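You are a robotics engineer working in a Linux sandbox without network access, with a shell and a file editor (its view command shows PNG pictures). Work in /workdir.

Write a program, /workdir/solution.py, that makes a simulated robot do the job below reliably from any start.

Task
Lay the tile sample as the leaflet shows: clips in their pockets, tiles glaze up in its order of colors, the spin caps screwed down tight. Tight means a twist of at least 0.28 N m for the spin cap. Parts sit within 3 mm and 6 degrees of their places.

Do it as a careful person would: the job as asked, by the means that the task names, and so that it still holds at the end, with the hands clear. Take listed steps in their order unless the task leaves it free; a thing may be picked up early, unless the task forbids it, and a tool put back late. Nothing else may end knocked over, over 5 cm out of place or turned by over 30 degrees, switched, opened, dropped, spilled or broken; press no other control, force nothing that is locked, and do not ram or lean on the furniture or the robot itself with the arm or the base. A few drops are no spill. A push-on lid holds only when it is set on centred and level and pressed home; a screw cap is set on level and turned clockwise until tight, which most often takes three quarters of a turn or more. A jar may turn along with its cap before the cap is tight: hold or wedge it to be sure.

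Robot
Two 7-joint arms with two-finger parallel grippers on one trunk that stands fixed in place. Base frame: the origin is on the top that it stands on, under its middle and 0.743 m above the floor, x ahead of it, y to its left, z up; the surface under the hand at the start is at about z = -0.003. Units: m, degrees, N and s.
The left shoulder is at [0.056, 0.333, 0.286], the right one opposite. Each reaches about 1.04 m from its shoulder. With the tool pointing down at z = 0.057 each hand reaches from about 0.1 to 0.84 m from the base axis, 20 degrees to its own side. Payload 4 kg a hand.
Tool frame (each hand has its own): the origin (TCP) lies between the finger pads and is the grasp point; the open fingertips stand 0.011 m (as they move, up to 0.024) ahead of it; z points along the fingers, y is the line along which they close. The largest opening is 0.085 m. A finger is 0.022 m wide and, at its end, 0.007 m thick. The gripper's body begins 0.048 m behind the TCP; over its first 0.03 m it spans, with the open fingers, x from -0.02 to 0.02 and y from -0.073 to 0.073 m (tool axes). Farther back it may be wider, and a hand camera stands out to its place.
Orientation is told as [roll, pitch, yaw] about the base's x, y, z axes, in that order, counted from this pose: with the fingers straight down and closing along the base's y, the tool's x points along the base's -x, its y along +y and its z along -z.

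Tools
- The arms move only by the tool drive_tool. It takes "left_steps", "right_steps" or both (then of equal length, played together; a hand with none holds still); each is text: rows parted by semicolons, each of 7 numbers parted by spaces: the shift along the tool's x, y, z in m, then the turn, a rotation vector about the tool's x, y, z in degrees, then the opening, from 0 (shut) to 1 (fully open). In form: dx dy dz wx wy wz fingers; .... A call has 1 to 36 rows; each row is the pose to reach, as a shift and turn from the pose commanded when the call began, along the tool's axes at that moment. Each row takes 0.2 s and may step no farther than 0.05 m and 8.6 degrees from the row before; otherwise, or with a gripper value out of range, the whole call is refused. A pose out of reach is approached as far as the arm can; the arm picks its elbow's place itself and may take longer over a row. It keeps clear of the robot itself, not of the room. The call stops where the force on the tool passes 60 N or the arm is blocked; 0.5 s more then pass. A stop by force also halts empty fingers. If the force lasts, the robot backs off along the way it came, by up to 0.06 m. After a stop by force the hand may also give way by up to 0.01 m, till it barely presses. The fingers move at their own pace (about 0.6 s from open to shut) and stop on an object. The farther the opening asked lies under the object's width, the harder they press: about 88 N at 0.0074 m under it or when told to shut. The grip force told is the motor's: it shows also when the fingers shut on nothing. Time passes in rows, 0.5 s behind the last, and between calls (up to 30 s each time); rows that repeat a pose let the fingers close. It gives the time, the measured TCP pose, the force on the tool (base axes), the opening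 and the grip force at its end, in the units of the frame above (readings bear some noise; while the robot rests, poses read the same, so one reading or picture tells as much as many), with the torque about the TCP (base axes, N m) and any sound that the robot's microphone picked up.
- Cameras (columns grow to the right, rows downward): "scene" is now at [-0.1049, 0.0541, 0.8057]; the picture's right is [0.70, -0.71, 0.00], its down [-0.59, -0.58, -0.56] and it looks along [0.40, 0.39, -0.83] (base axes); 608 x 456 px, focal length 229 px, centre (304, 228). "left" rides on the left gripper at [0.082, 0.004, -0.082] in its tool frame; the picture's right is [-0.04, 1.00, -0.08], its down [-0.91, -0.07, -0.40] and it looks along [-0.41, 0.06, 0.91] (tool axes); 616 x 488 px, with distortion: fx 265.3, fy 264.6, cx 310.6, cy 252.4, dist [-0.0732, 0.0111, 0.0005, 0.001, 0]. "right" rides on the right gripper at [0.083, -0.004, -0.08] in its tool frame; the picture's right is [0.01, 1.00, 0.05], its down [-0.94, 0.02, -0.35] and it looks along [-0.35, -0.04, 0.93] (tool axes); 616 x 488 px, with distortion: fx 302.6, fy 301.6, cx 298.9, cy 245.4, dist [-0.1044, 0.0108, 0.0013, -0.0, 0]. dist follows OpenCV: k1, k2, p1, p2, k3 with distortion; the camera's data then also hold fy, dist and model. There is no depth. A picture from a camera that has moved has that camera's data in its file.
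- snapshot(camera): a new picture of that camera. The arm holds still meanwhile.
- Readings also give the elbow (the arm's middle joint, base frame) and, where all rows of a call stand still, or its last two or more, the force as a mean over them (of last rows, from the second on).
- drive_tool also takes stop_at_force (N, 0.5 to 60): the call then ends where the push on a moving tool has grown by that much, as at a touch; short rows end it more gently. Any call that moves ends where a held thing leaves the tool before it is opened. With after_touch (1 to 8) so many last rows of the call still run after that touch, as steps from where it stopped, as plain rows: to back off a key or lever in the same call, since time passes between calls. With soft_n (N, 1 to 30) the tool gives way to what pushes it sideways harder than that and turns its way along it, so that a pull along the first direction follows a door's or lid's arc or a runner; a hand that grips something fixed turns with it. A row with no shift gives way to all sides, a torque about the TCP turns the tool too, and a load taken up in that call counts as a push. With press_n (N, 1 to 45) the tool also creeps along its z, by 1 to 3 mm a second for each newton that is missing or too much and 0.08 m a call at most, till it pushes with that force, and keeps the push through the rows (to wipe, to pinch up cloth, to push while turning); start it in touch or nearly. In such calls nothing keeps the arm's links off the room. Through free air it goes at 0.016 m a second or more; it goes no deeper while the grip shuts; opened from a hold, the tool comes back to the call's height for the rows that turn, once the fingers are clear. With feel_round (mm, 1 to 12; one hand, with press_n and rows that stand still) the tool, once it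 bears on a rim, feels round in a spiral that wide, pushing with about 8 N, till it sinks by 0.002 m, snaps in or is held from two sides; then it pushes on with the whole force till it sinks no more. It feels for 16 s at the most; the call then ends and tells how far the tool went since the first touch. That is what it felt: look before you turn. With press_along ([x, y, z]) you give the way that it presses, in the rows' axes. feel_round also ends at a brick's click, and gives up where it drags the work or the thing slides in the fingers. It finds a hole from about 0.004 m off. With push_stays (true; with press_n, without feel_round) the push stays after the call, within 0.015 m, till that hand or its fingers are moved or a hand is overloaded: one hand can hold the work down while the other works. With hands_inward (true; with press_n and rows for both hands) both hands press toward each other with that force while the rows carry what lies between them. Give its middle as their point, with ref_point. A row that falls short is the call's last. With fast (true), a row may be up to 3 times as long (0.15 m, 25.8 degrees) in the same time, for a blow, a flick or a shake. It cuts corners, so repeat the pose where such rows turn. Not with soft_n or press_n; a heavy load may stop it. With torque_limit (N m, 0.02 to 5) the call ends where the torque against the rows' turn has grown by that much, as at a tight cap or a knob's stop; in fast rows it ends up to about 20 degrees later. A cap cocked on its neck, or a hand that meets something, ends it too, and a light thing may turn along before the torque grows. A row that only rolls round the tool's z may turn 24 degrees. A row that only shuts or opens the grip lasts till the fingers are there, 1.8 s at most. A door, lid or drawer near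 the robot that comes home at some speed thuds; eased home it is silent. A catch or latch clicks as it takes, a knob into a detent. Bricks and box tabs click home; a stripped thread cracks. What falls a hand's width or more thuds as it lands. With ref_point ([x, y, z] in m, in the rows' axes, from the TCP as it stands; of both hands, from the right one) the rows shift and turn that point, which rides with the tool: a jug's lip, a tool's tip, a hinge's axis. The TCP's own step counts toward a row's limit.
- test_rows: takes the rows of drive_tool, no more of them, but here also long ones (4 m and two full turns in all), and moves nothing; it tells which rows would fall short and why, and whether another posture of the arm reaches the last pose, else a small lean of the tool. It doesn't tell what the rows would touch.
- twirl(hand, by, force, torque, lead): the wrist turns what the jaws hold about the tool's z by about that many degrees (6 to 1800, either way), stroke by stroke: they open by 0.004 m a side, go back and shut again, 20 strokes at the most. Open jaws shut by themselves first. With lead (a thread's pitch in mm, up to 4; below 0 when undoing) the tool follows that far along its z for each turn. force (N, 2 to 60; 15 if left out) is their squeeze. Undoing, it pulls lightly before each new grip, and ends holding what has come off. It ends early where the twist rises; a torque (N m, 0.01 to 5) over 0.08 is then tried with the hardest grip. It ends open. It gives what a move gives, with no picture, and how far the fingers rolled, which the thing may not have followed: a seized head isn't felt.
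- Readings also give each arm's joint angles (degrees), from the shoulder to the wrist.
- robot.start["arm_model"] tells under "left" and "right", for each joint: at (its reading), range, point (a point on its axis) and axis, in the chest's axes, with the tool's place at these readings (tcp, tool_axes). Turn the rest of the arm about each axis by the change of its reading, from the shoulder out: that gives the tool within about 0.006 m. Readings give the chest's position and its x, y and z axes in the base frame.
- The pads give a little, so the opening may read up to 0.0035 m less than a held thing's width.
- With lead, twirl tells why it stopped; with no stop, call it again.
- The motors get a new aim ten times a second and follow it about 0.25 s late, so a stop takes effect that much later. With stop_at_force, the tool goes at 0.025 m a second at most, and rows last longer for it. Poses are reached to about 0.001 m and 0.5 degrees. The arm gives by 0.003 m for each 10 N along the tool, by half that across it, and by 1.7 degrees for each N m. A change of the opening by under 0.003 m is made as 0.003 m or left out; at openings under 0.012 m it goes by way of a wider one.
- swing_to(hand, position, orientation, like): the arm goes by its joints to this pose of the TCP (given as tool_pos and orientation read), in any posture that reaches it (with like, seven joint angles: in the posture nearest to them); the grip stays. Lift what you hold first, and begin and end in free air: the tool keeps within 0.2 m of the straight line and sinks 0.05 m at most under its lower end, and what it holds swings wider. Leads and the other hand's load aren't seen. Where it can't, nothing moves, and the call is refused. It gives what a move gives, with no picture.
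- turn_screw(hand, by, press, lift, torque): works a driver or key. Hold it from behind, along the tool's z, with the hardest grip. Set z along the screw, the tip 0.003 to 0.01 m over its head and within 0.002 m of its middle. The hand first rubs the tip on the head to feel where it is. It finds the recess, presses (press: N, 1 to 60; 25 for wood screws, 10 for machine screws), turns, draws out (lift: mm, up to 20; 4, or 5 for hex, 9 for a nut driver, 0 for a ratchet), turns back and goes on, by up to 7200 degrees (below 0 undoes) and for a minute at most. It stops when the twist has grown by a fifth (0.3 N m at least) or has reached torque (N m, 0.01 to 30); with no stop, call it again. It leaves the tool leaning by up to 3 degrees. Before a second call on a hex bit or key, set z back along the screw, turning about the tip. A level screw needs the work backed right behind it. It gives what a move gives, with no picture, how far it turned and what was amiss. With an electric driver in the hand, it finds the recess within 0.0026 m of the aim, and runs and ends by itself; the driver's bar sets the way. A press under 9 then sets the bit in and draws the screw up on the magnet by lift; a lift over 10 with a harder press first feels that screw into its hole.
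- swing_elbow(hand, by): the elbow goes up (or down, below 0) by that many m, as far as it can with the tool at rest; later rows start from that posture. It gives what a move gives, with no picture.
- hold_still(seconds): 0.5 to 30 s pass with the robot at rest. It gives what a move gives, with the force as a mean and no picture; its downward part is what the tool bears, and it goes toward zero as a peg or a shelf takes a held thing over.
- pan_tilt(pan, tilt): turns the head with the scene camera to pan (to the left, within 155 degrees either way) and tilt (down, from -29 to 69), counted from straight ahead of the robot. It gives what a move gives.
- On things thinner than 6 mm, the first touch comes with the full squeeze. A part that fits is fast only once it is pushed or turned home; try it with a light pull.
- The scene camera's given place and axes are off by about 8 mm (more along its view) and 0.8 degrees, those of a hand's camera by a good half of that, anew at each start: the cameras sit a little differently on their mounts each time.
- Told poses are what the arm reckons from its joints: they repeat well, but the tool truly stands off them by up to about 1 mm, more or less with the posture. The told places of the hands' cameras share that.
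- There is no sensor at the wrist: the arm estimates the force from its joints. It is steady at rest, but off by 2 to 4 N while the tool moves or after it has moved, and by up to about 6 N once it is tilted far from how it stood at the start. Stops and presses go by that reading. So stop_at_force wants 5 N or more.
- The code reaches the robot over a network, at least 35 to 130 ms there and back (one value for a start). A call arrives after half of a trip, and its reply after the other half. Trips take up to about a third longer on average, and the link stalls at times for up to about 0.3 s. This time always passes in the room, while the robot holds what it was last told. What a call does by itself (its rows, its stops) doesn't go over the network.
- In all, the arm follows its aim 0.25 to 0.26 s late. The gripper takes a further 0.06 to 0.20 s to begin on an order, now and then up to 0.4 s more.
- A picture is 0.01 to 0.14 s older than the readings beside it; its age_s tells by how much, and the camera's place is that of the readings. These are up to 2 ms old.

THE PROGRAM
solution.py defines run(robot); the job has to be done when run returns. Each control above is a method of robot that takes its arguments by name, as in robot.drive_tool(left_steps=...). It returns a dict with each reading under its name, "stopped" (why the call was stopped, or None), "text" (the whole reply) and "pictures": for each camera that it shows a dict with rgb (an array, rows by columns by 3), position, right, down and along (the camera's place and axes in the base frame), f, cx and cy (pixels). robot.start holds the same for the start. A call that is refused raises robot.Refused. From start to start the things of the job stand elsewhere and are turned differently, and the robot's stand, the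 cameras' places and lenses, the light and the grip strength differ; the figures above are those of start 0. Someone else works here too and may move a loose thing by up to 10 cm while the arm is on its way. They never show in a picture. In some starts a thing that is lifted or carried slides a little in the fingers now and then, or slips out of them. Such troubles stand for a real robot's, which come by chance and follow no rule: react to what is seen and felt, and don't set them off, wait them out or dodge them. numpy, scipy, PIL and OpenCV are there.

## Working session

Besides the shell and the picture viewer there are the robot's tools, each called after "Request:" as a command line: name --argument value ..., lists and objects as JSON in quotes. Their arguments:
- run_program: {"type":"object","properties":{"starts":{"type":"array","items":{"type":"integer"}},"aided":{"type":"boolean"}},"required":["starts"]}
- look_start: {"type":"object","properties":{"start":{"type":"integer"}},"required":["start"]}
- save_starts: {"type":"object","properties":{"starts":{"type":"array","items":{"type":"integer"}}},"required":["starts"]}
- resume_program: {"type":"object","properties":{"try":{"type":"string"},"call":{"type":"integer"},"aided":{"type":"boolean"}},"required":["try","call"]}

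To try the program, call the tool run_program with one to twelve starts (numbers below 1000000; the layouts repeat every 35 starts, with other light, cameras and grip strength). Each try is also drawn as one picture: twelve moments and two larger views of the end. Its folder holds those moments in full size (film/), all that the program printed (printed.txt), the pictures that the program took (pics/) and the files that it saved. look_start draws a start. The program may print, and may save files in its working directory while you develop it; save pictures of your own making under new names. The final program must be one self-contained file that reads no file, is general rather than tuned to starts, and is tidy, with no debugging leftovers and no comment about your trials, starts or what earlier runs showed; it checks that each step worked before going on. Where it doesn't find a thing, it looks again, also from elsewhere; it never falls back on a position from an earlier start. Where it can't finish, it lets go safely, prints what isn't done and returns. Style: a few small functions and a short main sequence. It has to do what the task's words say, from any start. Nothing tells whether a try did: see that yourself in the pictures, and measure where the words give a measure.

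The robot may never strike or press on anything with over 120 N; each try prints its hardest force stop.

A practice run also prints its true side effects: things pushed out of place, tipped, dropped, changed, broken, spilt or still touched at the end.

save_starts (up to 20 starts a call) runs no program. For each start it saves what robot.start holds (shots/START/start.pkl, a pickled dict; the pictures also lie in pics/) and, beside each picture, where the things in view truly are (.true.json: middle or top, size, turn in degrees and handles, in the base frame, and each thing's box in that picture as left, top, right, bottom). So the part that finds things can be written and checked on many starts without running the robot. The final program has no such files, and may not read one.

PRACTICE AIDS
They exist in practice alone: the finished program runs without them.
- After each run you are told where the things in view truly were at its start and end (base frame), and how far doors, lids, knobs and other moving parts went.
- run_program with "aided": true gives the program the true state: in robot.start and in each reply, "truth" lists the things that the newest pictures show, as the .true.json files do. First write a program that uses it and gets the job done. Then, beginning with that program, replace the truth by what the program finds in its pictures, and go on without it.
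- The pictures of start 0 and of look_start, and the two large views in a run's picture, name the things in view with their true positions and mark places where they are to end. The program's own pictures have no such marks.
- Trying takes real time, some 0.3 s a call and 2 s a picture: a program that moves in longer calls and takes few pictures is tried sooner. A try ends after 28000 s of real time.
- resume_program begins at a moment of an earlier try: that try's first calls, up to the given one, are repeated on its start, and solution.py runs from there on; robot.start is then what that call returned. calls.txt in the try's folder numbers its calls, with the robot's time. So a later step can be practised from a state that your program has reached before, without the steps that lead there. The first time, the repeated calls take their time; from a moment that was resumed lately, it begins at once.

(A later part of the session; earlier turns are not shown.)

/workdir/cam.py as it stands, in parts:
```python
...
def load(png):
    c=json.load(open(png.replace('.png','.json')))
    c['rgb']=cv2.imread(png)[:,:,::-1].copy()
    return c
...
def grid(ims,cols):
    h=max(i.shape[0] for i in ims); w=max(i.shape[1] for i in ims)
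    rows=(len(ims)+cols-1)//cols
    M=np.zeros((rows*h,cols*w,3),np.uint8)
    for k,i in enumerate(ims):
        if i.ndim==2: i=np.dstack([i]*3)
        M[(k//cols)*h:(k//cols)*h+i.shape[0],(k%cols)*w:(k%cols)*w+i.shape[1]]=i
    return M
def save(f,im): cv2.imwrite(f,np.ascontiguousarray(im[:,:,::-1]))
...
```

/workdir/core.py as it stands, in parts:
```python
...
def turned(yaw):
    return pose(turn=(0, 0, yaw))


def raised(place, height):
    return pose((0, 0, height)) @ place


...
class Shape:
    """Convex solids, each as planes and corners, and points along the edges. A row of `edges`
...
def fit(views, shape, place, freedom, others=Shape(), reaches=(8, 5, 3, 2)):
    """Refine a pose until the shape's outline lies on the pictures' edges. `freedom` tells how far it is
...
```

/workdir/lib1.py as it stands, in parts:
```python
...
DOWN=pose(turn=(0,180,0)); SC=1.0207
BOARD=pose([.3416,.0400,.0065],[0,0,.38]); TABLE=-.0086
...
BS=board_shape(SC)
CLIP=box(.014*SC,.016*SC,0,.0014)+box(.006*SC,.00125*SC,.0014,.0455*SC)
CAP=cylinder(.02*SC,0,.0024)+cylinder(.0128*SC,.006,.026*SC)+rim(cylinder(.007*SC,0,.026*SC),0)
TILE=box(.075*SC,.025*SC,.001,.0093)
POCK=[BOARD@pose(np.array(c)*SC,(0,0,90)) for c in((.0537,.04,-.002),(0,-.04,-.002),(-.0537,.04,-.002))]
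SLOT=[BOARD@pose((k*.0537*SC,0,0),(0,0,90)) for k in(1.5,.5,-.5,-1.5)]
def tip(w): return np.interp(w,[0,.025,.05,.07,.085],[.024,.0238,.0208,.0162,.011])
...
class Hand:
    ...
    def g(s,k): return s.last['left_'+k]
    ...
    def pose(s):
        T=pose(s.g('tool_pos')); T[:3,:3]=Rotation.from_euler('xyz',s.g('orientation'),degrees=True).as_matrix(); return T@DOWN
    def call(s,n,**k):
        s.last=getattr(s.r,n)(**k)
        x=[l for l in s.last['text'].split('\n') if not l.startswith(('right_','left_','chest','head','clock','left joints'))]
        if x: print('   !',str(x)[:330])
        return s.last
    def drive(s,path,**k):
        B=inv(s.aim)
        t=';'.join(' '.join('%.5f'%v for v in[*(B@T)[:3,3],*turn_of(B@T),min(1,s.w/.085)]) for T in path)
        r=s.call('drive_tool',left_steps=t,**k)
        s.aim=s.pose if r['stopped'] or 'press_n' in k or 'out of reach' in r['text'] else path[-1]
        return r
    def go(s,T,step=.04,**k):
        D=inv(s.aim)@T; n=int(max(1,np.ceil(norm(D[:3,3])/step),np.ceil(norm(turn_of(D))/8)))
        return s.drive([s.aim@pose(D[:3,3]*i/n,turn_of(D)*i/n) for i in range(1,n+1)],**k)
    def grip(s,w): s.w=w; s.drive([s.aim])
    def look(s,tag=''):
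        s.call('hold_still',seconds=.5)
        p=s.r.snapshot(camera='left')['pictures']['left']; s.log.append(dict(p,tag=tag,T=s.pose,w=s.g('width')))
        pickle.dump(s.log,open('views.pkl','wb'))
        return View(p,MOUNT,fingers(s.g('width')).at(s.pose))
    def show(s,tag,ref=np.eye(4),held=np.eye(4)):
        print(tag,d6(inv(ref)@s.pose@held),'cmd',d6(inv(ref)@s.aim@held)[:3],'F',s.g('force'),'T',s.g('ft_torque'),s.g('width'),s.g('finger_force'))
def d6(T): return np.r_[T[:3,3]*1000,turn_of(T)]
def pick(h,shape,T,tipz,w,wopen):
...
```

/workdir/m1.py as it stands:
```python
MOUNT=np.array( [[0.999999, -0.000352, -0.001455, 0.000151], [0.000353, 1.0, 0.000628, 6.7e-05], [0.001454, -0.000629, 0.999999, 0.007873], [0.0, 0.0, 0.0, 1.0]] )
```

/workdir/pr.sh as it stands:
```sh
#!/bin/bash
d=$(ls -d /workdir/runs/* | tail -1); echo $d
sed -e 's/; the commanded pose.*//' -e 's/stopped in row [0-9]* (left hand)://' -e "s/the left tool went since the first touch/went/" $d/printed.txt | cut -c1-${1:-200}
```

View /workdir/runs/011_start1/film.png

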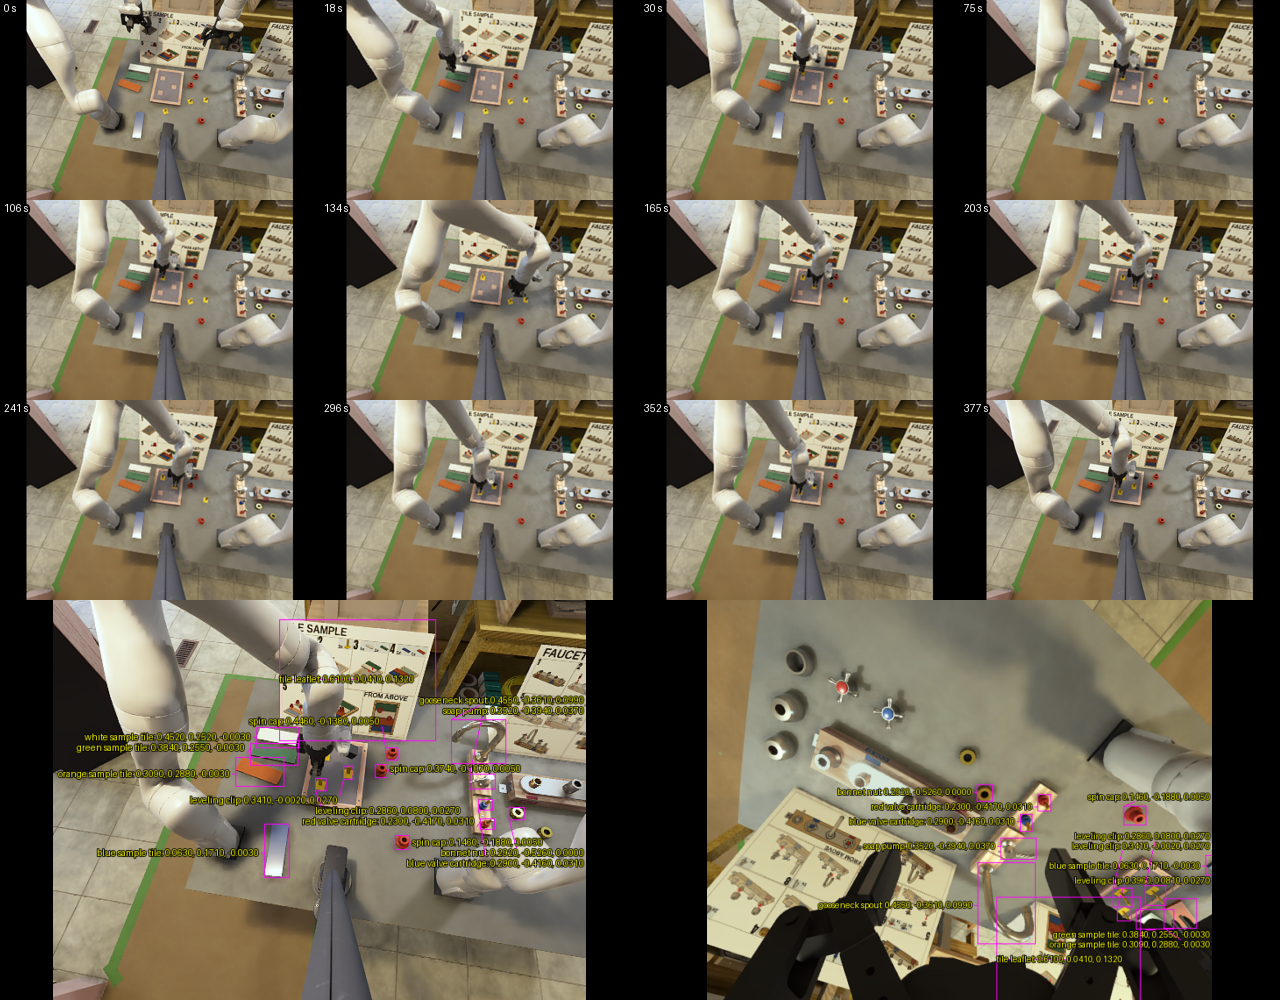

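```bash
cd /workdir && cat > e2.py <<'EOF'
def run(robot):
    h=Hand(robot)
    clips=Shape()
    for P in POCK: clips+=CLIP.at(P)
    laid=Shape()
    for k,(x,y,a,d) in enumerate(((.384,.255,86,.005),(.452,.252,87,.004),(.309,.288,77,.003))):
        held=pick(h,TILE,pose([x,y,TABLE],[0,0,a]),.0102-d,.051,.06)
        P=SLOT[k]; sg=-(-1)**k
        at=lambda x,y,z,a=0:P@pose(np.array([x,y,z])/1000,(0,0,a))@inv(held)
        h.go(at(0,0,70,6*sg)); h.go(at(0,0,16,6*sg),.01); h.go(at(0,0,14,1.5*sg),.01); v=h.look('hover')
        A,q=fit([v],TILE,h.pose@held,np.array([.001,.0003,.0003,.2,.3,.3]),clips); print(' tile',d6(inv(h.pose@held)@A),q); held=inv(h.pose)@A
        B,q=fit([v],BS,BOARD,np.array([.001,.001,.001,.2,.2,.2]),TILE.at(h.pose@held)+clips+laid); print(' board',d6(inv(BOARD)@B),q)
        P=B@inv(BOARD)@P
        h.go(at(0,0,7),.005); h.show('low',P,held)
        h.go(at(0,0,-3),.001,stop_at_force=5); h.show('touch',P,held); h.look('touch')
        h.grip(.056); h.show('open',P,held); h.go(at(0,0,50),.01); v=h.look('after')
        B,q=fit([v],BS,BOARD,np.array([.001,.001,.001,.2,.2,.2]),TILE.at(P)+clips+laid); P=B@inv(BOARD)@SLOT[k]
        A,q=fit([v],TILE,P,np.array([.002,.002,.002,3,3,3]),clips+laid); print(' after',d6(inv(P)@A),q)
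        laid+=TILE.at(P)
    h.go(at(0,0,80))
EOF
cat core.py m1.py lib1.py e2.py > solution.py
```

```text
(no output)
```

Request:
resume_program --try "011_start1" --call 117 --aided true

```text
start 1: the program ran to its end; ended at 452 s after 70 calls; force stops 0; side effects: none; picture: runs/012_start1/film.png
truly, at the start (base frame, m): green sample tile middle [0.384, 0.255, -0.003], turned 86.0 degrees; white sample tile middle [0.452, 0.252, -0.003], turned -93.0 degrees; orange sample tile middle [0.309, 0.288, -0.003], turned -103.0 degrees; blue sample tile middle [0.063, 0.171, -0.003], turned 5.0 degrees; leveling clip middle [0.171, 0.028, 0.015], turned -64.0 degrees; leveling clip middle [0.26, -0.115, 0.015], turned -64.0 degrees; leveling clip middle [0.286, -0.211, 0.015], turned 90.0 degrees; spin cap middle [0.374, -0.107, 0.005], turned 172.0 degrees; spin cap middle [0.446, -0.138, 0.005], turned 150.0 degrees; spin cap middle [0.146, -0.188, 0.005], turned -119.0 degrees; gooseneck spout middle [0.455, -0.361, 0.099], turned -180.0 degrees; tile leaflet middle [0.61, 0.041, 0.132], turned -90.0 degrees; soap pump middle [0.352, -0.394, 0.037], turned -160.0 degrees; blue valve cartridge middle [0.29, -0.416, 0.031], turned -90.0 degrees; red valve cartridge middle [0.23, -0.417, 0.031], turned -90.0 degrees
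truly, at the end (base frame, m): green sample tile middle [0.423, 0.04, 0.012], turned 89.0 degrees; white sample tile middle [0.369, 0.039, 0.012], turned -89.0 degrees; orange sample tile middle [0.313, 0.039, 0.012], turned -91.0 degrees; blue sample tile middle [0.063, 0.171, -0.003], turned 5.0 degrees; leveling clip middle [0.396, 0.081, 0.027], turned -90.0 degrees; leveling clip middle [0.342, -0.002, 0.027], turned -90.0 degrees; leveling clip middle [0.286, 0.08, 0.027], turned 90.0 degrees; spin cap middle [0.374, -0.107, 0.005], turned 172.0 degrees; spin cap middle [0.446, -0.138, 0.005], turned 150.0 degrees; spin cap middle [0.146, -0.188, 0.005], turned -119.0 degrees; tile leaflet middle [0.61, 0.041, 0.132], turned -90.0 degrees; bonnet nut middle [0.292, -0.526, 0.0], turned -61.0 degrees; red valve cartridge middle [0.23, -0.417, 0.031], turned -90.0 degrees; blue valve cartridge middle [0.29, -0.416, 0.031], turned -90.0 degrees; soap pump middle [0.352, -0.394, 0.037], turned -160.0 degrees; gooseneck spout middle [0.455, -0.361, 0.099], turned -180.0 degrees
, 25.4, -22.7, 123.7, 17.3, 34.2, 63.5]
 tile [-0.1  0.6 -0.3 -0.   0.   0. ] 0.9130434782608695
 board [-0.3 -0.7  1.2 -0.  -0.1 -0. ] 0.9672131147540983
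low [ 0.7  0.6  6.6  0.1 -0.3 -0.3] cmd [0. 0. 7.] F [1.8, 1.6, -0.3] T [-0.23, 0.38, -0.18] 0.0512 51.7
   ! ["stopped in row 10 (left hand): the force on the tool changed by as much as was asked; the commanded pose now lies on the row's line, as far along as the tool got"]
touch [ 1.   0.3 -0.5  0.2 -0.4 -0.3] cmd [ 1.   0.3 -0.5] F [1.1, 0.9, -0.7] T [-0.17, 0.16, -0.19] 0.0512 50.8
open [ 1.   0.3 -0.5  0.2 -0.4 -0.2] cmd [ 1.   0.3 -0.5] F [1.1, 0.7, 0.2] T [-0.19, 0.14, -0.18] 0.056 0.1
 after [-1.5 -0.   1.8  1.5  0.1 -0.1] 0.9779411764705882
grasp [-0.3  0.4 -1.1 -0.   0.1  0.1] cmd [ 0.  0. -0.] F [0.0, -0.3, 1.1] T [0.21, 0.01, 0.01] 0.0508 51.7
 held [ 0.1  0.1  0.7  0.   0.4 -0.3] 1.0 kin [ 0.3 -0.4  1.1  0.  -0.1 -0.1] [-5.0, 31.4, -22.3, 111.9, 17.7, 40.0, 64.7]
 tile [ 0.1  0.3 -0.  -0.  -0.2  0.2] 0.989247311827957
 board [ 0.5 -0.9  0.2  0.2 -0.  -0. ] 1.0
low [-1.2 -0.3  6.6  0.1  0.2  0.4] cmd [-0.  0.  7.] F [-0.4, 0.8, -0.9] T [-0.22, 0.14, -0.25] 0.0508 51.6
   ! ["stopped in row 5 (left hand): the force on the tool changed by as much as was asked; the commanded pose now lies on the row's line, as far along as the tool got"]
touch [-1.  -0.9  5.2  0.   0.2  0.5] cmd [-1.  -0.9  5.2] F [-0.4, 0.9, 1.0] T [-0.06, 0.03, -0.17] 0.0508 51.4
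open [-0.9 -0.7  5.1  0.   0.2  0. ] cmd [-1.  -0.9  5.2] F [-0.1, 0.5, 0.6] T [-0.03, 0.19, -0.17] 0.056 0.0
 after [-0.2 -0.2 -0.2 -0.4 -0.6  0.3] 0.9850746268656716
grasp [ 0.8  0.3 -0.3  0.1 -0.2 -0.5] cmd [-0.  0. -0.] F [0.7, 1.0, 0.0] T [-0.25, 0.12, -0.16] 0.0512 52.3
 held [-0.5  0.1  0.4  0.  -0.3  0.4] 0.96875 kin [-0.8 -0.3  0.3 -0.1  0.2  0.5] [-12.6, 18.2, -26.7, 137.2, 17.9, 27.6, 74.3]
 tile [-0.5 -0.   0.2  0.   0.2 -0.1] 0.9072164948453608
 board [ 0.6 -1.1  0.6  0.1 -0.1  0. ] 1.0
low [ 0.3  0.1  6.8 -0.   0.  -0.3] cmd [ 0. -0.  7.] F [-0.6, 0.4, -0.9] T [-0.31, 0.03, -0.09] 0.0512 52.0
   ! ["stopped in row 7 (left hand): the force on the tool changed by as much as was asked; the commanded pose now lies on the row's line, as far along as the tool got"]
touch [ 0.5 -0.1  3.4 -0.1  0.  -0.3] cmd [ 0.5 -0.1  3.4] F [-0.1, 0.8, -0.1] T [-0.01, 0.07, -0.14] 0.0512 52.1
open [ 0.4  1.1  3.4 -0.1  0.  -0.3] cmd [ 0.5 -0.1  3.4] F [0.4, 0.6, -0.4] T [-0.03, 0.16, -0.07] 0.0564 0.0
 after [ 0.   0.9 -0.5 -0.3  0.1 -1. ] 0.9779411764705882
```

```bash
cd /workdir && python - <<'EOF'
from cam import *
V=pickle.load(open('runs/012_start1/views.pkl','rb'))
save('v/a.png',grid([v['rgb'] for v in V if v['tag'] in('hover','after')],2))
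EOF
```

```text
(no output)
```

View /workdir/v/a.png

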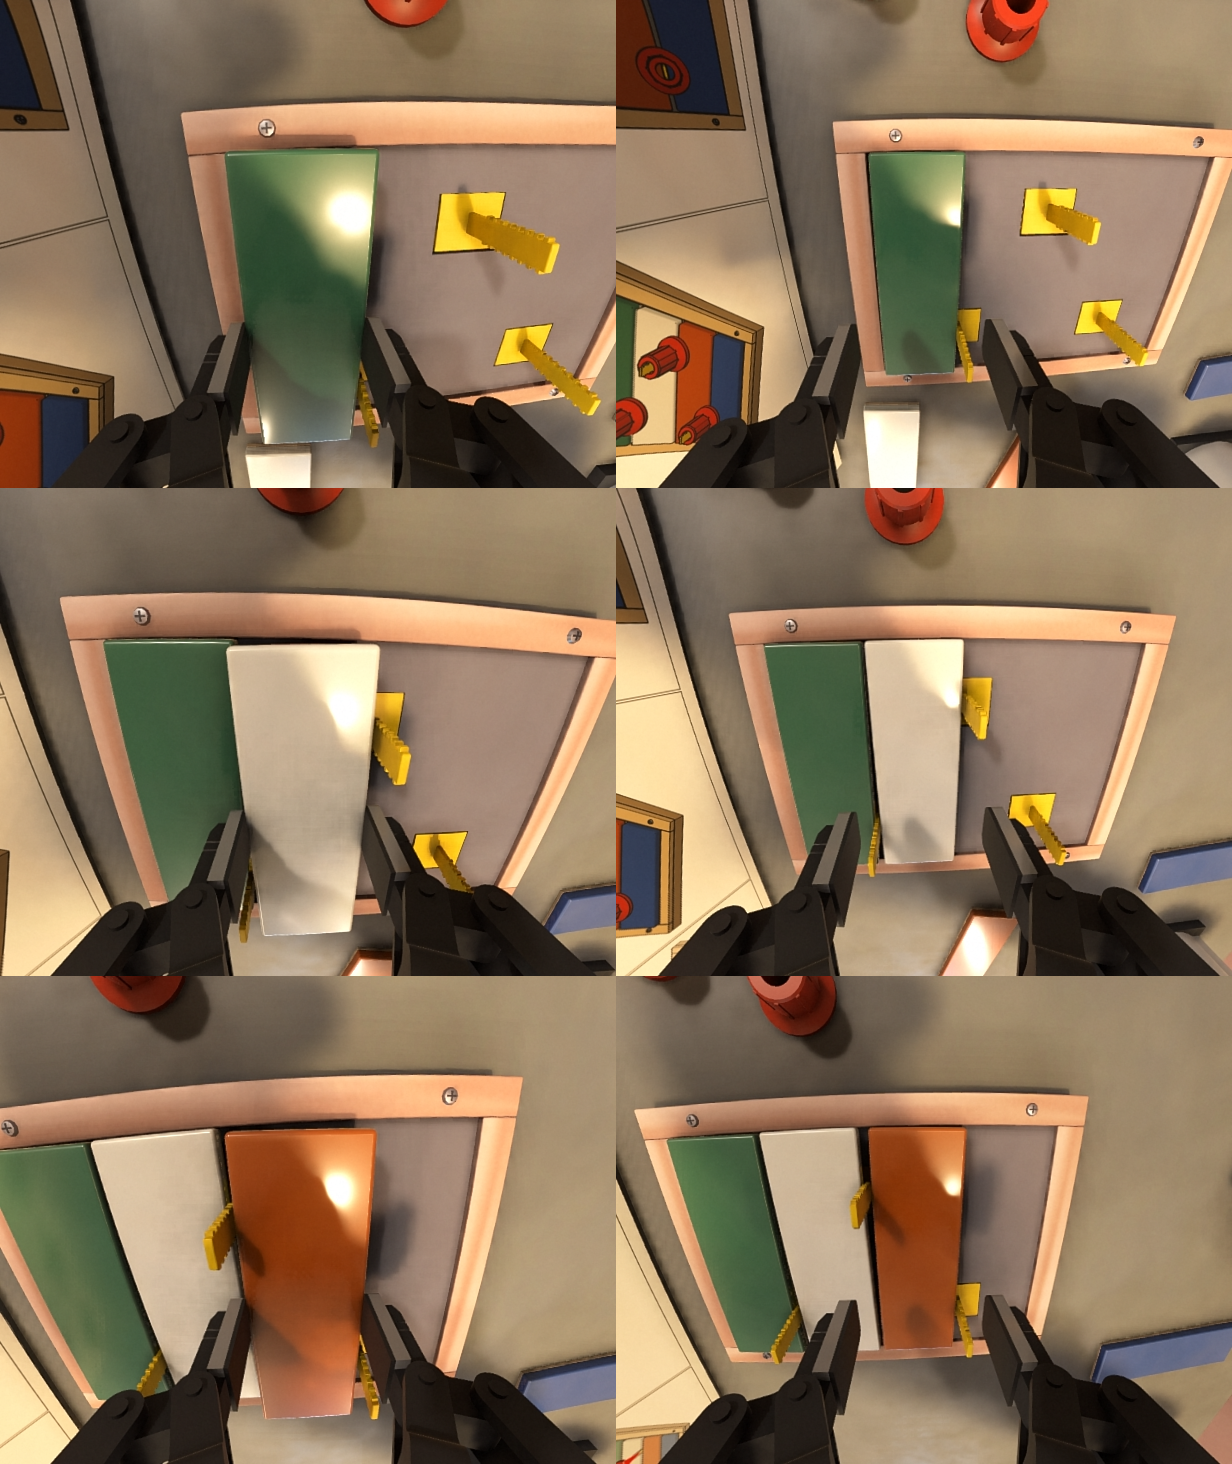

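```bash
cd /workdir && tail -1 runs/012_start1/calls.txt && cat > e3.py <<'EOF'
def run(robot):
    h=Hand(robot)
    laid=Shape()
    for P in SLOT[:3]: laid+=TILE.at(P)
    for k,(x,y) in enumerate(((.374,-.107),(.446,-.138))):
        held=pick(h,CAP,pose([x,y,TABLE],[0,0,150 if k==0 else 90]),.010,.028,.05)
        P=raised(POCK[k],.002)
        at=lambda x,y,z,a=0:P@pose(np.array([x,y,z])/1000,(0,0,a))@inv(held)
        h.go(at(0,0,70)); h.go(at(0,0,55,60),.01); v=h.look('hover'); h.show('hover',P,held)
        h.go(at(0,0,5,60),.002,stop_at_force=5); h.show('touch',P,held); h.look('touch')
        if k==0:
            for i in range(4):
                a=h.aim
                h.drive([a@turned(10*j) for j in range(1,4)],press_n=5,torque_limit=.3); h.show('turn',P,held)
            h.look('turned')
            h.grip(.04); h.show('open',P,held); h.look('open'); h.go(h.aim@turned(-150))
        for i in range(2):
            h.call('twirl',hand='left',by=720,torque=.35,lead=3); h.aim=h.pose; h.w=h.g('width'); h.show(f'twirl {h.last["clock"]}',P,held); print(h.g('joint angles'))
            print([t for t in h.last.get('truth',[]) if 'spin' in str(t)])
        h.look('done'); h.go(raised(h.aim,.07),.01); h.look('after')
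EOF
cat core.py m1.py lib1.py e3.py > solution.py
```

```text
187 452.4 s drive_tool
```

Request:
resume_program --try "012_start1" --call 187 --aided true

```text
start 1: the program ran to its end; ended at 733 s after 58 calls; force stops 0; side effects: none; picture: runs/013_start1/film.png
truly, at the start (base frame, m): green sample tile middle [0.384, 0.255, -0.003], turned 86.0 degrees; white sample tile middle [0.452, 0.252, -0.003], turned -93.0 degrees; orange sample tile middle [0.309, 0.288, -0.003], turned -103.0 degrees; blue sample tile middle [0.063, 0.171, -0.003], turned 5.0 degrees; leveling clip middle [0.171, 0.028, 0.015], turned -64.0 degrees; leveling clip middle [0.26, -0.115, 0.015], turned -64.0 degrees; leveling clip middle [0.286, -0.211, 0.015], turned 90.0 degrees; spin cap middle [0.374, -0.107, 0.005], turned 172.0 degrees; spin cap middle [0.446, -0.138, 0.005], turned 150.0 degrees; spin cap middle [0.146, -0.188, 0.005], turned -119.0 degrees; gooseneck spout middle [0.455, -0.361, 0.099], turned -180.0 degrees; tile leaflet middle [0.61, 0.041, 0.132], turned -90.0 degrees; soap pump middle [0.352, -0.394, 0.037], turned -160.0 degrees; blue valve cartridge middle [0.29, -0.416, 0.031], turned -90.0 degrees; red valve cartridge middle [0.23, -0.417, 0.031], turned -90.0 degrees
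truly, at the end (base frame, m): green sample tile middle [0.424, 0.039, 0.012], turned 90.0 degrees; white sample tile middle [0.37, 0.04, 0.012], turned -89.0 degrees; orange sample tile middle [0.314, 0.039, 0.012], turned -90.0 degrees; blue sample tile middle [0.063, 0.171, -0.003], turned 5.0 degrees; leveling clip middle [0.397, 0.08, 0.027], turned -91.0 degrees; leveling clip middle [0.342, -0.002, 0.027], turned -92.0 degrees; leveling clip middle [0.286, 0.08, 0.027], turned 90.0 degrees; spin cap middle [0.397, 0.08, 0.032], turned 70.0 degrees; spin cap middle [0.342, -0.002, 0.033], turned -137.0 degrees; spin cap middle [0.146, -0.188, 0.005], turned -119.0 degrees; tile leaflet middle [0.61, 0.041, 0.132], turned -90.0 degrees; bonnet nut middle [0.292, -0.526, 0.0], turned -61.0 degrees; gooseneck spout middle [0.455, -0.361, 0.099], turned -180.0 degrees; red valve cartridge middle [0.23, -0.417, 0.031], turned -90.0 degrees; blue valve cartridge middle [0.29, -0.416, 0.031], turned -90.0 degrees; soap pump middle [0.352, -0.394, 0.037], turned -160.0 degrees
7   9.9   0.7   0.1 -90.8] cmd [-1.3 -0.7  9.9] F [0.7, 0.4, -0.4] T [0.07, 0.05, -0.24] 0.042 0.1
[7.7, 46.1, -44.3, 109.4, 46.1, 44.7, 101.9]
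[{'name': 'spin cap', 'centre': [0.396, 0.08, 0.032], 'size': [0.041, 0.039, 0.027], 'yaw': 70.0, 'tilt': 0, 'foot_top_z': [0.019, 0.045]}, {'name': 'spin cap', 'centre': [0.446, -0.138, 0.005], 'size': [0.041, 0.039, 0.027], 'yaw': 150.0, 'tilt': 0, 'foot_top_z': [-0.008, 0.018]}, {'name': 'spin cap', 'centre': [0.146, -0.188, 0.005], 'size': [0.041, 0.039, 0.027], 'yaw': -119.0, 'tilt': 0, 'foot_top_z': [-0.008, 0.018]}]
grasp [ 0.3 -0.5  1.3 -0.   0.2  0.2] cmd [ 0. -0.  0.] F [1.3, 0.3, 0.1] T [-0.2, 0.13, -0.21] 0.0283 51.2
 held [-1.4  0.1 -0.1 -0.  -0.2 -0. ] 0.9444444444444444 kin [-0.3  0.5 -1.3  0.  -0.2 -0.2] [39.4, 52.7, -23.5, 65.4, 20.3, 65.5, 27.0]
hover [-0.2 -0.1 55.3  0.3  0.1 59.9] cmd [-0. -0. 55.] F [0.2, 0.5, -0.1] T [-0.09, 0.01, -0.21] 0.0283 51.6
   ! ["stopped in row 16 (left hand): the force on the tool changed by as much as was asked; the commanded pose now lies on the row's line, as far along as the tool got"]
touch [-0.6 -0.1 30.6  0.2  0.2 59.9] cmd [-0.6 -0.1 30.6] F [0.3, 0.6, 1.0] T [-0.15, 0.02, -0.15] 0.0283 51.0
   ! ['fingers rolled: 720.0', 'strokes: 5']
twirl 669.8 [  -0.2    0.3   23.3   -1.     0.2 -120. ] cmd [-0.2  0.3 23.3] F [1.4, 0.3, 0.5] T [0.02, 0.21, -0.32] 0.0428 0.1
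[16.6, 48.7, -52.1, 106.6, 49.9, 50.3, 116.0]
[{'name': 'spin cap', 'centre': [0.396, 0.08, 0.032], 'size': [0.041, 0.039, 0.027], 'yaw': 70.0, 'tilt': 0, 'foot_top_z': [0.019, 0.045]}, {'name': 'spin cap', 'centre': [0.342, -0.002, 0.041], 'size': [0.041, 0.039, 0.027], 'yaw': -145.0, 'tilt': 0, 'foot_top_z': [0.028, 0.054]}, {'name': 'spin cap', 'centre': [0.146, -0.188, 0.005], 'size': [0.041, 0.039, 0.027], 'yaw': -119.0, 'tilt': 0, 'foot_top_z': [-0.008, 0.018]}]
   ! ['fingers rolled: 720.0', 'strokes: 5']
twirl 729.1 [   1.1   -0.4   15.3   -0.9    0.3 -120.4] cmd [ 1.1 -0.4 15.3] F [0.4, 0.6, 0.5] T [-0.09, 0.07, -0.07] 0.042 0.0
[16.8, 49.3, -51.1, 107.0, 50.6, 49.0, 116.1]
[{'name': 'spin cap', 'centre': [0.397, 0.08, 0.032], 'size': [0.041, 0.039, 0.027], 'yaw': 70.0, 'tilt': 0, 'foot_top_z': [0.019, 0.045]}, {'name': 'spin cap', 'centre': [0.342, -0.002, 0.033], 'size': [0.041, 0.039, 0.027], 'yaw': -137.0, 'tilt': 0, 'foot_top_z': [0.02, 0.046]}, {'name': 'spin cap', 'centre': [0.146, -0.188, 0.005], 'size': [0.041, 0.039, 0.027], 'yaw': -119.0, 'tilt': 0, 'foot_top_z': [-0.008, 0.018]}]
```

```bash
cd /workdir && ./pr.sh 400
```

```text
/workdir/runs/013_start1
grasp [-0.2 -0.2 -0.5 -0.5  0.  -0.3] cmd [-0.  0.  0.] F [0.4, 1.4, 1.3] T [-0.28, 0.18, -0.13] 0.0283 51.3
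 held [-0.2  0.1  0.5 -0.   0.4  0. ] 0.8888888888888888 kin [ 0.2  0.2  0.5  0.5 -0.   0.3] [51.7, 42.7, -4.9, 82.9, 4.6, 54.9, -27.7]
hover [-0.4 -0.4 55.  -0.2 -0.2 60. ] cmd [-0.  0. 55.] F [0.2, 0.0, 0.2] T [0.04, 0.19, -0.21] 0.0283 51.8
   ! [" the force on the tool changed by as much as was asked
touch [-0.7 -0.2 29.3 -0.3 -0.1 60. ] cmd [-0.7 -0.2 29.3] F [-0.4, 0.5, 2.2] T [-0.06, -0.05, -0.13] 0.0283 51.6
turn [-0.5 -0.6 28.9 -0.   0.  30. ] cmd [-0.5 -0.6 28.9] F [-0.5, 1.5, 5.2] T [-0.28, -0.12, -0.15] 0.0283 51.7
turn [-0.3 -0.8 28.5 -0.   0.2  0. ] cmd [-0.3 -0.8 28.5] F [-0.2, -0.3, 4.8] T [-0.19, -0.07, -0.24] 0.0283 50.9
turn [ -0.4  -0.8  28.1   0.2   0.1 -30.2] cmd [-0.4 -0.8 28.1] F [2.0, -0.3, 3.5] T [-0.21, -0.09, -0.12] 0.0283 51.5
turn [ -0.5  -0.9  27.6   0.3   0.3 -60.2] cmd [-0.5 -0.9 27.6] F [1.2, -0.9, 5.4] T [-0.16, 0.05, -0.18] 0.0283 51.3
open [ -0.4  -0.8  27.7   0.1   0.1 -60.5] cmd [-0.5 -0.9 27.6] F [-0.2, -0.5, 0.4] T [-0.04, 0.03, -0.18] 0.04 0.0
   ! ['fingers rolled: 720.0', 'strokes: 5']
twirl 536.6 [ -0.7  -0.9  17.9   0.5   0.2 -90.3] cmd [-0.7 -0.9 17.9] F [-0.5, 0.3, -0.5] T [0.0, 0.13, -0.25] 0.0428 0.1
[7.2, 45.1, -44.9, 109.3, 45.0, 45.2, 102.3]
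[{'name': 'spin cap', 'centre': [0.396, 0.08, 0.04], 'size': [0.041, 0.039, 0.027], 'yaw': 60.0, 'tilt': 0, 'foot_top_z': [0.027, 0.053]}, {'name': 'spin cap', 'centre': [0.446, -0.138, 0.005], 'size': [0.041, 0.039, 0.027], 'yaw': 150.0, 'tilt': 0, 'foot_top_z': [-0.008, 0.018]}, {'name': 'spin cap', 'centre': [0.146, -0.188, 0.005], 'size': [0.041, 0.039, 0.027], 'yaw': -119.0, 'tilt': 0, 'foot_
   ! ['fingers rolled: 720.0', 'strokes: 5']
twirl 594.9 [ -1.3  -0.7   9.9   0.7   0.1 -90.8] cmd [-1.3 -0.7  9.9] F [0.7, 0.4, -0.4] T [0.07, 0.05, -0.24] 0.042 0.1
[7.7, 46.1, -44.3, 109.4, 46.1, 44.7, 101.9]
[{'name': 'spin cap', 'centre': [0.396, 0.08, 0.032], 'size': [0.041, 0.039, 0.027], 'yaw': 70.0, 'tilt': 0, 'foot_top_z': [0.019, 0.045]}, {'name': 'spin cap', 'centre': [0.446, -0.138, 0.005], 'size': [0.041, 0.039, 0.027], 'yaw': 150.0, 'tilt': 0, 'foot_top_z': [-0.008, 0.018]}, {'name': 'spin cap', 'centre': [0.146, -0.188, 0.005], 'size': [0.041, 0.039, 0.027], 'yaw': -119.0, 'tilt': 0, 'foot
grasp [ 0.3 -0.5  1.3 -0.   0.2  0.2] cmd [ 0. -0.  0.] F [1.3, 0.3, 0.1] T [-0.2, 0.13, -0.21] 0.0283 51.2
 held [-1.4  0.1 -0.1 -0.  -0.2 -0. ] 0.9444444444444444 kin [-0.3  0.5 -1.3  0.  -0.2 -0.2] [39.4, 52.7, -23.5, 65.4, 20.3, 65.5, 27.0]
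hover [-0.2 -0.1 55.3  0.3  0.1 59.9] cmd [-0. -0. 55.] F [0.2, 0.5, -0.1] T [-0.09, 0.01, -0.21] 0.0283 51.6
   ! [" the force on the tool changed by as much as was asked
touch [-0.6 -0.1 30.6  0.2  0.2 59.9] cmd [-0.6 -0.1 30.6] F [0.3, 0.6, 1.0] T [-0.15, 0.02, -0.15] 0.0283 51.0
   ! ['fingers rolled: 720.0', 'strokes: 5']
twirl 669.8 [  -0.2    0.3   23.3   -1.     0.2 -120. ] cmd [-0.2  0.3 23.3] F [1.4, 0.3, 0.5] T [0.02, 0.21, -0.32] 0.0428 0.1
[16.6, 48.7, -52.1, 106.6, 49.9, 50.3, 116.0]
[{'name': 'spin cap', 'centre': [0.396, 0.08, 0.032], 'size': [0.041, 0.039, 0.027], 'yaw': 70.0, 'tilt': 0, 'foot_top_z': [0.019, 0.045]}, {'name': 'spin cap', 'centre': [0.342, -0.002, 0.041], 'size': [0.041, 0.039, 0.027], 'yaw': -145.0, 'tilt': 0, 'foot_top_z': [0.028, 0.054]}, {'name': 'spin cap', 'centre': [0.146, -0.188, 0.005], 'size': [0.041, 0.039, 0.027], 'yaw': -119.0, 'tilt': 0, 'foot
   ! ['fingers rolled: 720.0', 'strokes: 5']
twirl 729.1 [   1.1   -0.4   15.3   -0.9    0.3 -120.4] cmd [ 1.1 -0.4 15.3] F [0.4, 0.6, 0.5] T [-0.09, 0.07, -0.07] 0.042 0.0
[16.8, 49.3, -51.1, 107.0, 50.6, 49.0, 116.1]
[{'name': 'spin cap', 'centre': [0.397, 0.08, 0.032], 'size': [0.041, 0.039, 0.027], 'yaw': 70.0, 'tilt': 0, 'foot_top_z': [0.019, 0.045]}, {'name': 'spin cap', 'centre': [0.342, -0.002, 0.033], 'size': [0.041, 0.039, 0.027], 'yaw': -137.0, 'tilt': 0, 'foot_top_z': [0.02, 0.046]}, {'name': 'spin cap', 'centre': [0.146, -0.188, 0.005], 'size': [0.041, 0.039, 0.027], 'yaw': -119.0, 'tilt': 0, 'foot_
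```

```bash
cd /workdir && tail -1 runs/013_start1/calls.txt && cat > e4.py <<'EOF'
def run(robot):
    h=Hand(robot)
    for k in(1,0):
        held=inv(pose((0,0,.011+tip(.028)))@DOWN)
        P=raised(POCK[k],.002)
        at=lambda x,y,z,a=0:P@pose(np.array([x,y,z])/1000,(0,0,a))@inv(held)
        h.w=.04
        h.go(at(0,0,70,60)); h.go(at(-1,-.5,12.5,60),.01); v=h.look('hover'); h.show('hover',P,held)
        if k==1:
            h.call('twirl',hand='left',by=720,torque=.35,lead=4); h.aim=h.pose; h.w=h.g('width'); h.show(f'twirl {h.last["clock"]}',P,held)
            h.go(at(-1,-.5,10.5,60)); h.show('back',P,held)
        h.grip(0); h.show('grip',P,held)
        for lim in(.2,.2,.2,.3,.3):
            a=h.aim
            h.drive([a@pose((0,0,.004*j*5/360),(0,0,5*j)) for j in range(1,31)],torque_limit=lim); h.show(f'turn {lim}',P,held)
            if not h.last['stopped']:
                h.grip(.04); h.show('open',P,held); h.go(h.aim@turned(-150));h.grip(0); h.show('grip',P,held)
            print([(t['yaw'],t['centre']) for t in h.last.get('truth',[]) if 'spin' in str(t) or 'clip' in str(t)])
        h.grip(.04); h.show('open',P,held)
        h.look('done'); h.go(raised(h.aim,.07),.01); h.look('after')
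EOF
cat core.py m1.py lib1.py e4.py > solution.py
```

```text
245 733.4 s snapshot
```

Request:
resume_program --try "013_start1" --call 245 --aided true

```text
start 1: the program ran to its end; ended at 828 s after 46 calls; force stops 0; side effects: none; picture: runs/014_start1/film.png
truly, at the start (base frame, m): green sample tile middle [0.384, 0.255, -0.003], turned 86.0 degrees; white sample tile middle [0.452, 0.252, -0.003], turned -93.0 degrees; orange sample tile middle [0.309, 0.288, -0.003], turned -103.0 degrees; blue sample tile middle [0.063, 0.171, -0.003], turned 5.0 degrees; leveling clip middle [0.171, 0.028, 0.015], turned -64.0 degrees; leveling clip middle [0.26, -0.115, 0.015], turned -64.0 degrees; leveling clip middle [0.286, -0.211, 0.015], turned 90.0 degrees; spin cap middle [0.374, -0.107, 0.005], turned 172.0 degrees; spin cap middle [0.446, -0.138, 0.005], turned 150.0 degrees; spin cap middle [0.146, -0.188, 0.005], turned -119.0 degrees; gooseneck spout middle [0.455, -0.361, 0.099], turned -180.0 degrees; tile leaflet middle [0.61, 0.041, 0.132], turned -90.0 degrees; soap pump middle [0.352, -0.394, 0.037], turned -160.0 degrees; blue valve cartridge middle [0.29, -0.416, 0.031], turned -90.0 degrees; red valve cartridge middle [0.23, -0.417, 0.031], turned -90.0 degrees
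truly, at the end (base frame, m): green sample tile middle [0.424, 0.04, 0.012], turned 91.0 degrees; white sample tile middle [0.37, 0.039, 0.012], turned -88.0 degrees; orange sample tile middle [0.314, 0.039, 0.012], turned -90.0 degrees; blue sample tile middle [0.063, 0.171, -0.003], turned 5.0 degrees; leveling clip middle [0.396, 0.081, 0.028], turned -91.0 degrees; leveling clip middle [0.342, -0.002, 0.027], turned -92.0 degrees; leveling clip middle [0.286, 0.08, 0.027], turned 90.0 degrees; spin cap middle [0.396, 0.081, 0.03], turned -134.0 degrees; spin cap middle [0.342, -0.002, 0.033], turned -137.0 degrees; spin cap middle [0.146, -0.188, 0.005], turned -119.0 degrees; tile leaflet middle [0.61, 0.041, 0.132], turned -90.0 degrees; bonnet nut middle [0.292, -0.526, 0.0], turned -61.0 degrees; red valve cartridge middle [0.23, -0.417, 0.031], turned -90.0 degrees; blue valve cartridge middle [0.29, -0.416, 0.031], turned -90.0 degrees; soap pump middle [0.352, -0.394, 0.037], turned -160.0 degrees; gooseneck spout middle [0.455, -0.361, 0.099], turned -180.0 degrees
cmd [-1.  -0.5 12.5] F [0.9, -0.2, -0.2] T [-0.03, 0.04, -0.16] 0.04 0.0
grip [-0.8 -0.  12.7  0.1  0.1 60.1] cmd [-1.  -0.5 12.5] F [0.9, -0.1, 0.5] T [-0.03, 0.04, -0.16] 0.0279 58.0
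   ! ['stopped in row 14 (left hand): the torque grew by the amount asked; the commanded pose is now the measured one']
turn 0.2 [-0.2 -0.2 11.9  0.3 -0.2  1.5] cmd [-0.2 -0.2 11.9] F [-0.1, 1.6, 0.2] T [-0.14, 0.27, -0.21] 0.0279 57.6
[(-87.0, [0.396, 0.08, 0.027]), (-92.0, [0.342, -0.002, 0.027]), (90.0, [0.286, 0.08, 0.027]), (12.0, [0.396, 0.08, 0.031]), (-137.0, [0.342, -0.002, 0.033]), (-119.0, [0.146, -0.188, 0.005])]
   ! ['stopped in row 17 (left hand): the torque grew by the amount asked; the commanded pose is now the measured one']
turn 0.2 [ -0.1  -0.4  11.    0.1  -0.1 -72.1] cmd [-0.1 -0.4 11. ] F [0.8, 1.0, -0.2] T [-0.13, -0.03, -0.15] 0.0279 58.5
[(-89.0, [0.396, 0.081, 0.027]), (-92.0, [0.342, -0.002, 0.027]), (90.0, [0.286, 0.08, 0.027]), (-62.0, [0.396, 0.081, 0.03]), (-137.0, [0.342, -0.002, 0.033]), (-119.0, [0.146, -0.188, 0.005])]
   ! ['stopped in row 15 (left hand): the torque grew by the amount asked; the commanded pose is now the measured one']
turn 0.2 [  -0.7    0.3   10.5    0.3   -0.2 -139.9] cmd [-0.7  0.3 10.5] F [0.9, 0.8, 1.5] T [-0.21, 0.3, -0.28] 0.0279 57.4
[(-91.0, [0.396, 0.081, 0.028]), (-92.0, [0.342, -0.002, 0.027]), (90.0, [0.286, 0.08, 0.027]), (-129.0, [0.396, 0.081, 0.03]), (-137.0, [0.342, -0.002, 0.033]), (-119.0, [0.146, -0.188, 0.005])]
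   ! ['stopped in row 3 (left hand): the torque grew by the amount asked; the commanded pose is now the measured one']
turn 0.3 [  -0.7    0.4   10.5    0.4   -0.  -144. ] cmd [-0.7  0.4 10.5] F [-0.9, 0.8, 1.1] T [-0.07, 0.04, -0.5] 0.0279 57.8
[(-91.0, [0.396, 0.081, 0.028]), (-92.0, [0.342, -0.002, 0.027]), (90.0, [0.286, 0.08, 0.027]), (-133.0, [0.396, 0.081, 0.03]), (-137.0, [0.342, -0.002, 0.033]), (-119.0, [0.146, -0.188, 0.005])]
   ! ['stopped in row 3 (left hand): the torque grew by the amount asked; the commanded pose is now the measured one']
turn 0.3 [  -0.9    0.3   10.5    0.4   -0.  -147. ] cmd [-0.9  0.3 10.5] F [0.0, 0.5, 0.5] T [-0.23, 0.28, -0.27] 0.0276 57.7
[(-91.0, [0.396, 0.081, 0.028]), (-92.0, [0.342, -0.002, 0.027]), (90.0, [0.286, 0.08, 0.027]), (-134.0, [0.396, 0.081, 0.03]), (-137.0, [0.342, -0.002, 0.033]), (-119.0, [0.146, -0.188, 0.005])]
open [  -1.     0.2   10.5    0.3   -0.1 -146.5] cmd [-0.9  0.3 10.5] F [0.2, 0.2, 0.7] T [-0.19, 0.23, -0.08] 0.0404 0.0
```

```bash
cd /workdir && cut -c1-330 runs/014_start1/printed.txt | head -24
```

```text
   ! ['left hand out of reach, approached as far as the arm can: row 12 (row 12: joint 6, 7 at its end (1 is at the shoulder); short by 0.002 m and 10.0 degrees)']
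   ! ['left hand out of reach, approached as far as the arm can: row 1 (row 1: joint 6, 7 at its end (1 is at the shoulder); short by 0.005 m and 8.0 degrees)']
hover [  0.1   1.9  77.7   0.2   0.4 155.9] cmd [ 0.1  1.9 77.7] F [0.2, 0.0, 0.7] T [-0.19, -0.08, -0.14] 0.0387 0.2
   ! ['fingers rolled: 0.0', 'strokes: 0', 'stopped: the jaws are shut, and hold nothing']
twirl 741.2 [  0.1   1.9  77.7   0.2   0.4 155.9] cmd [ 0.1  1.9 77.7] F [0.2, -0.1, 0.5] T [-0.17, -0.09, -0.14] 0.0 46.6
   ! ['left hand out of reach, approached as far as the arm can: row 1 (row 1: joint 6, 7 at its end (1 is at the shoulder); short by 0.005 m and 8.0 degrees)']
back [  1.    3.2  77.5   0.2   0.4 155.4] cmd [ 1.   3.2 77.5] F [0.2, -0.8, 0.8] T [0.0, 0.05, -0.2] 0.0 46.1
grip [  1.    3.2  77.4   0.2   0.4 155.4] cmd [ 1.   3.2 77.5] F [0.4, -0.6, 0.7] T [-0.05, 0.08, -0.24] 0.0 46.1
   ! ['left hand out of reach, approached as far as the arm can: row 1 (row 1: joint 6, 7 at its end (1 is at the shoulder); short by 0.001 m and 5.0 degrees)']
turn 0.2 [  0.9   4.1  77.3   0.2   0.4 155.4] cmd [ 0.9  4.1 77.3] F [-0.3, -0.3, 0.4] T [-0.1, -0.09, -0.21] 0.0 46.2
open [  0.9   4.1  77.3   0.2   0.4 154.9] cmd [ 0.9  4.1 77.3] F [0.2, 0.0, 0.7] T [-0.08, 0.02, -0.13] 0.04 0.0
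grip [  1.    4.3  76.9  -0.5   0.5 -55.1] cmd [ 0.9  4.1 77.3] F [0.9, 0.9, 0.4] T [-0.13, 0.13, -0.24] 0.0 46.8
[(-91.0, [0.397, 0.08, 0.027]), (-92.0, [0.342, -0.002, 0.027]), (90.0, [0.286, 0.08, 0.027]), (70.0, [0.397, 0.08, 0.032]), (-137.0, [0.342, -0.002, 0.033]), (-119.0, [0.146, -0.188, 0.005])]
   ! ['stopped in row 11 (left hand): the torque grew by the amount asked; the commanded pose is now the measured one']
turn 0.2 [   1.1    4.5   76.5   -0.5    0.1 -106.2] cmd [ 1.1  4.5 76.5] F [0.3, 0.0, 0.3] T [0.04, 0.09, -0.04] 0.0 46.3
[(-91.0, [0.397, 0.08, 0.027]), (-92.0, [0.342, -0.002, 0.027]), (90.0, [0.286, 0.08, 0.027]), (70.0, [0.397, 0.08, 0.032]), (-137.0, [0.342, -0.002, 0.033]), (-119.0, [0.146, -0.188, 0.005])]
   ! ['left hand out of reach, approached as far as the arm can: row 21 (row 21: joint 6, 7 at its end (1 is at the shoulder); short by 0.002 m and 6.0 degrees)']
turn 0.2 [  2.2   6.3  75.7   0.2   0.7 154.5] cmd [ 2.2  6.3 75.7] F [0.8, 0.4, 1.0] T [-0.08, 0.13, 0.0] 0.0 46.5
open [  2.2   6.3  75.7   0.2   0.7 154.5] cmd [ 2.2  6.3 75.7] F [0.6, 0.4, 1.2] T [-0.06, 0.11, 0.0] 0.04 0.0
grip [  2.3   6.1  76.4  -0.6   0.1 -55.4] cmd [ 2.2  6.3 75.7] F [0.5, 1.0, -0.1] T [-0.32, 0.05, -0.22] 0.0 46.0
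[(-91.0, [0.397, 0.08, 0.027]), (-92.0, [0.342, -0.002, 0.027]), (90.0, [0.286, 0.08, 0.027]), (70.0, [0.397, 0.08, 0.032]), (-137.0, [0.342, -0.002, 0.033]), (-119.0, [0.146, -0.188, 0.005])]
turn 0.3 [  2.6   5.9  74.3   0.4   0.5 154.8] cmd [ 2.2  6.3 74. ] F [-0.2, 0.1, -0.2] T [-0.06, 0.11, -0.33] 0.0 46.2
open [  2.5   6.   74.2   0.4   0.5 154.8] cmd [ 2.2  6.3 74. ] F [0.1, 0.3, 0.1] T [-0.08, 0.13, -0.27] 0.04 0.1
grip [  2.6   6.   74.   -0.7   0.2 -55.3] cmd [ 2.2  6.3 74. ] F [0.6, 0.6, -0.2] T [-0.2, 0.32, -0.16] 0.0 46.7
```

```bash
cd /workdir && cat > e4.py <<'EOF'
def run(robot):
    h=Hand(robot)
    tr=lambda:[t['yaw'] for t in h.last.get('truth',[]) if 'spin' in str(t) or 'clip' in str(t)]
    for k in(1,0):
        held=inv(pose((0,0,.011+tip(.028)))@DOWN)
        P=raised(POCK[k],.002)
        at=lambda x,y,z,a=0:P@pose(np.array([x,y,z])/1000,(0,0,a))@inv(held)
        h.w=.04
        h.go(at(0,0,70,0)); h.go(at(0,0,70,60)); h.go(at(-1,-.5,12.5,60),.01); v=h.look('hover'); h.show('hover',P,held)
        if k==1:
            for tq in(.35,.35,.5,.7):
                h.call('twirl',hand='left',by=720,torque=tq,lead=4); h.aim=h.pose; h.w=h.g('width'); h.show(f'twirl {tq} {h.last["clock"]}',P,held); print(tr())
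            continue
        h.go(at(-1,-.5,12.5,90))
        h.grip(0); h.show('grip',P,held)
        a=h.aim
        h.drive([a@pose((0,0,.004*j*10/360),(0,0,10*j)) for j in range(1,16)],torque_limit=.5); h.show(f'turn',P,held)
        for i in range(36):
            h.drive([h.aim@turned(2.5)]); T=h.g('ft_torque')
            print(i,d6(inv(P)@h.pose@held)[5].round(1),T[2],h.g('force'),tr(),h.g('width'))
        h.grip(.04); h.show('open',P,held); print(tr())
        h.look('done'); h.go(raised(h.aim,.07),.01); h.look('after')
EOF
cat core.py m1.py lib1.py e4.py > solution.py
```

```text
(no output)
```

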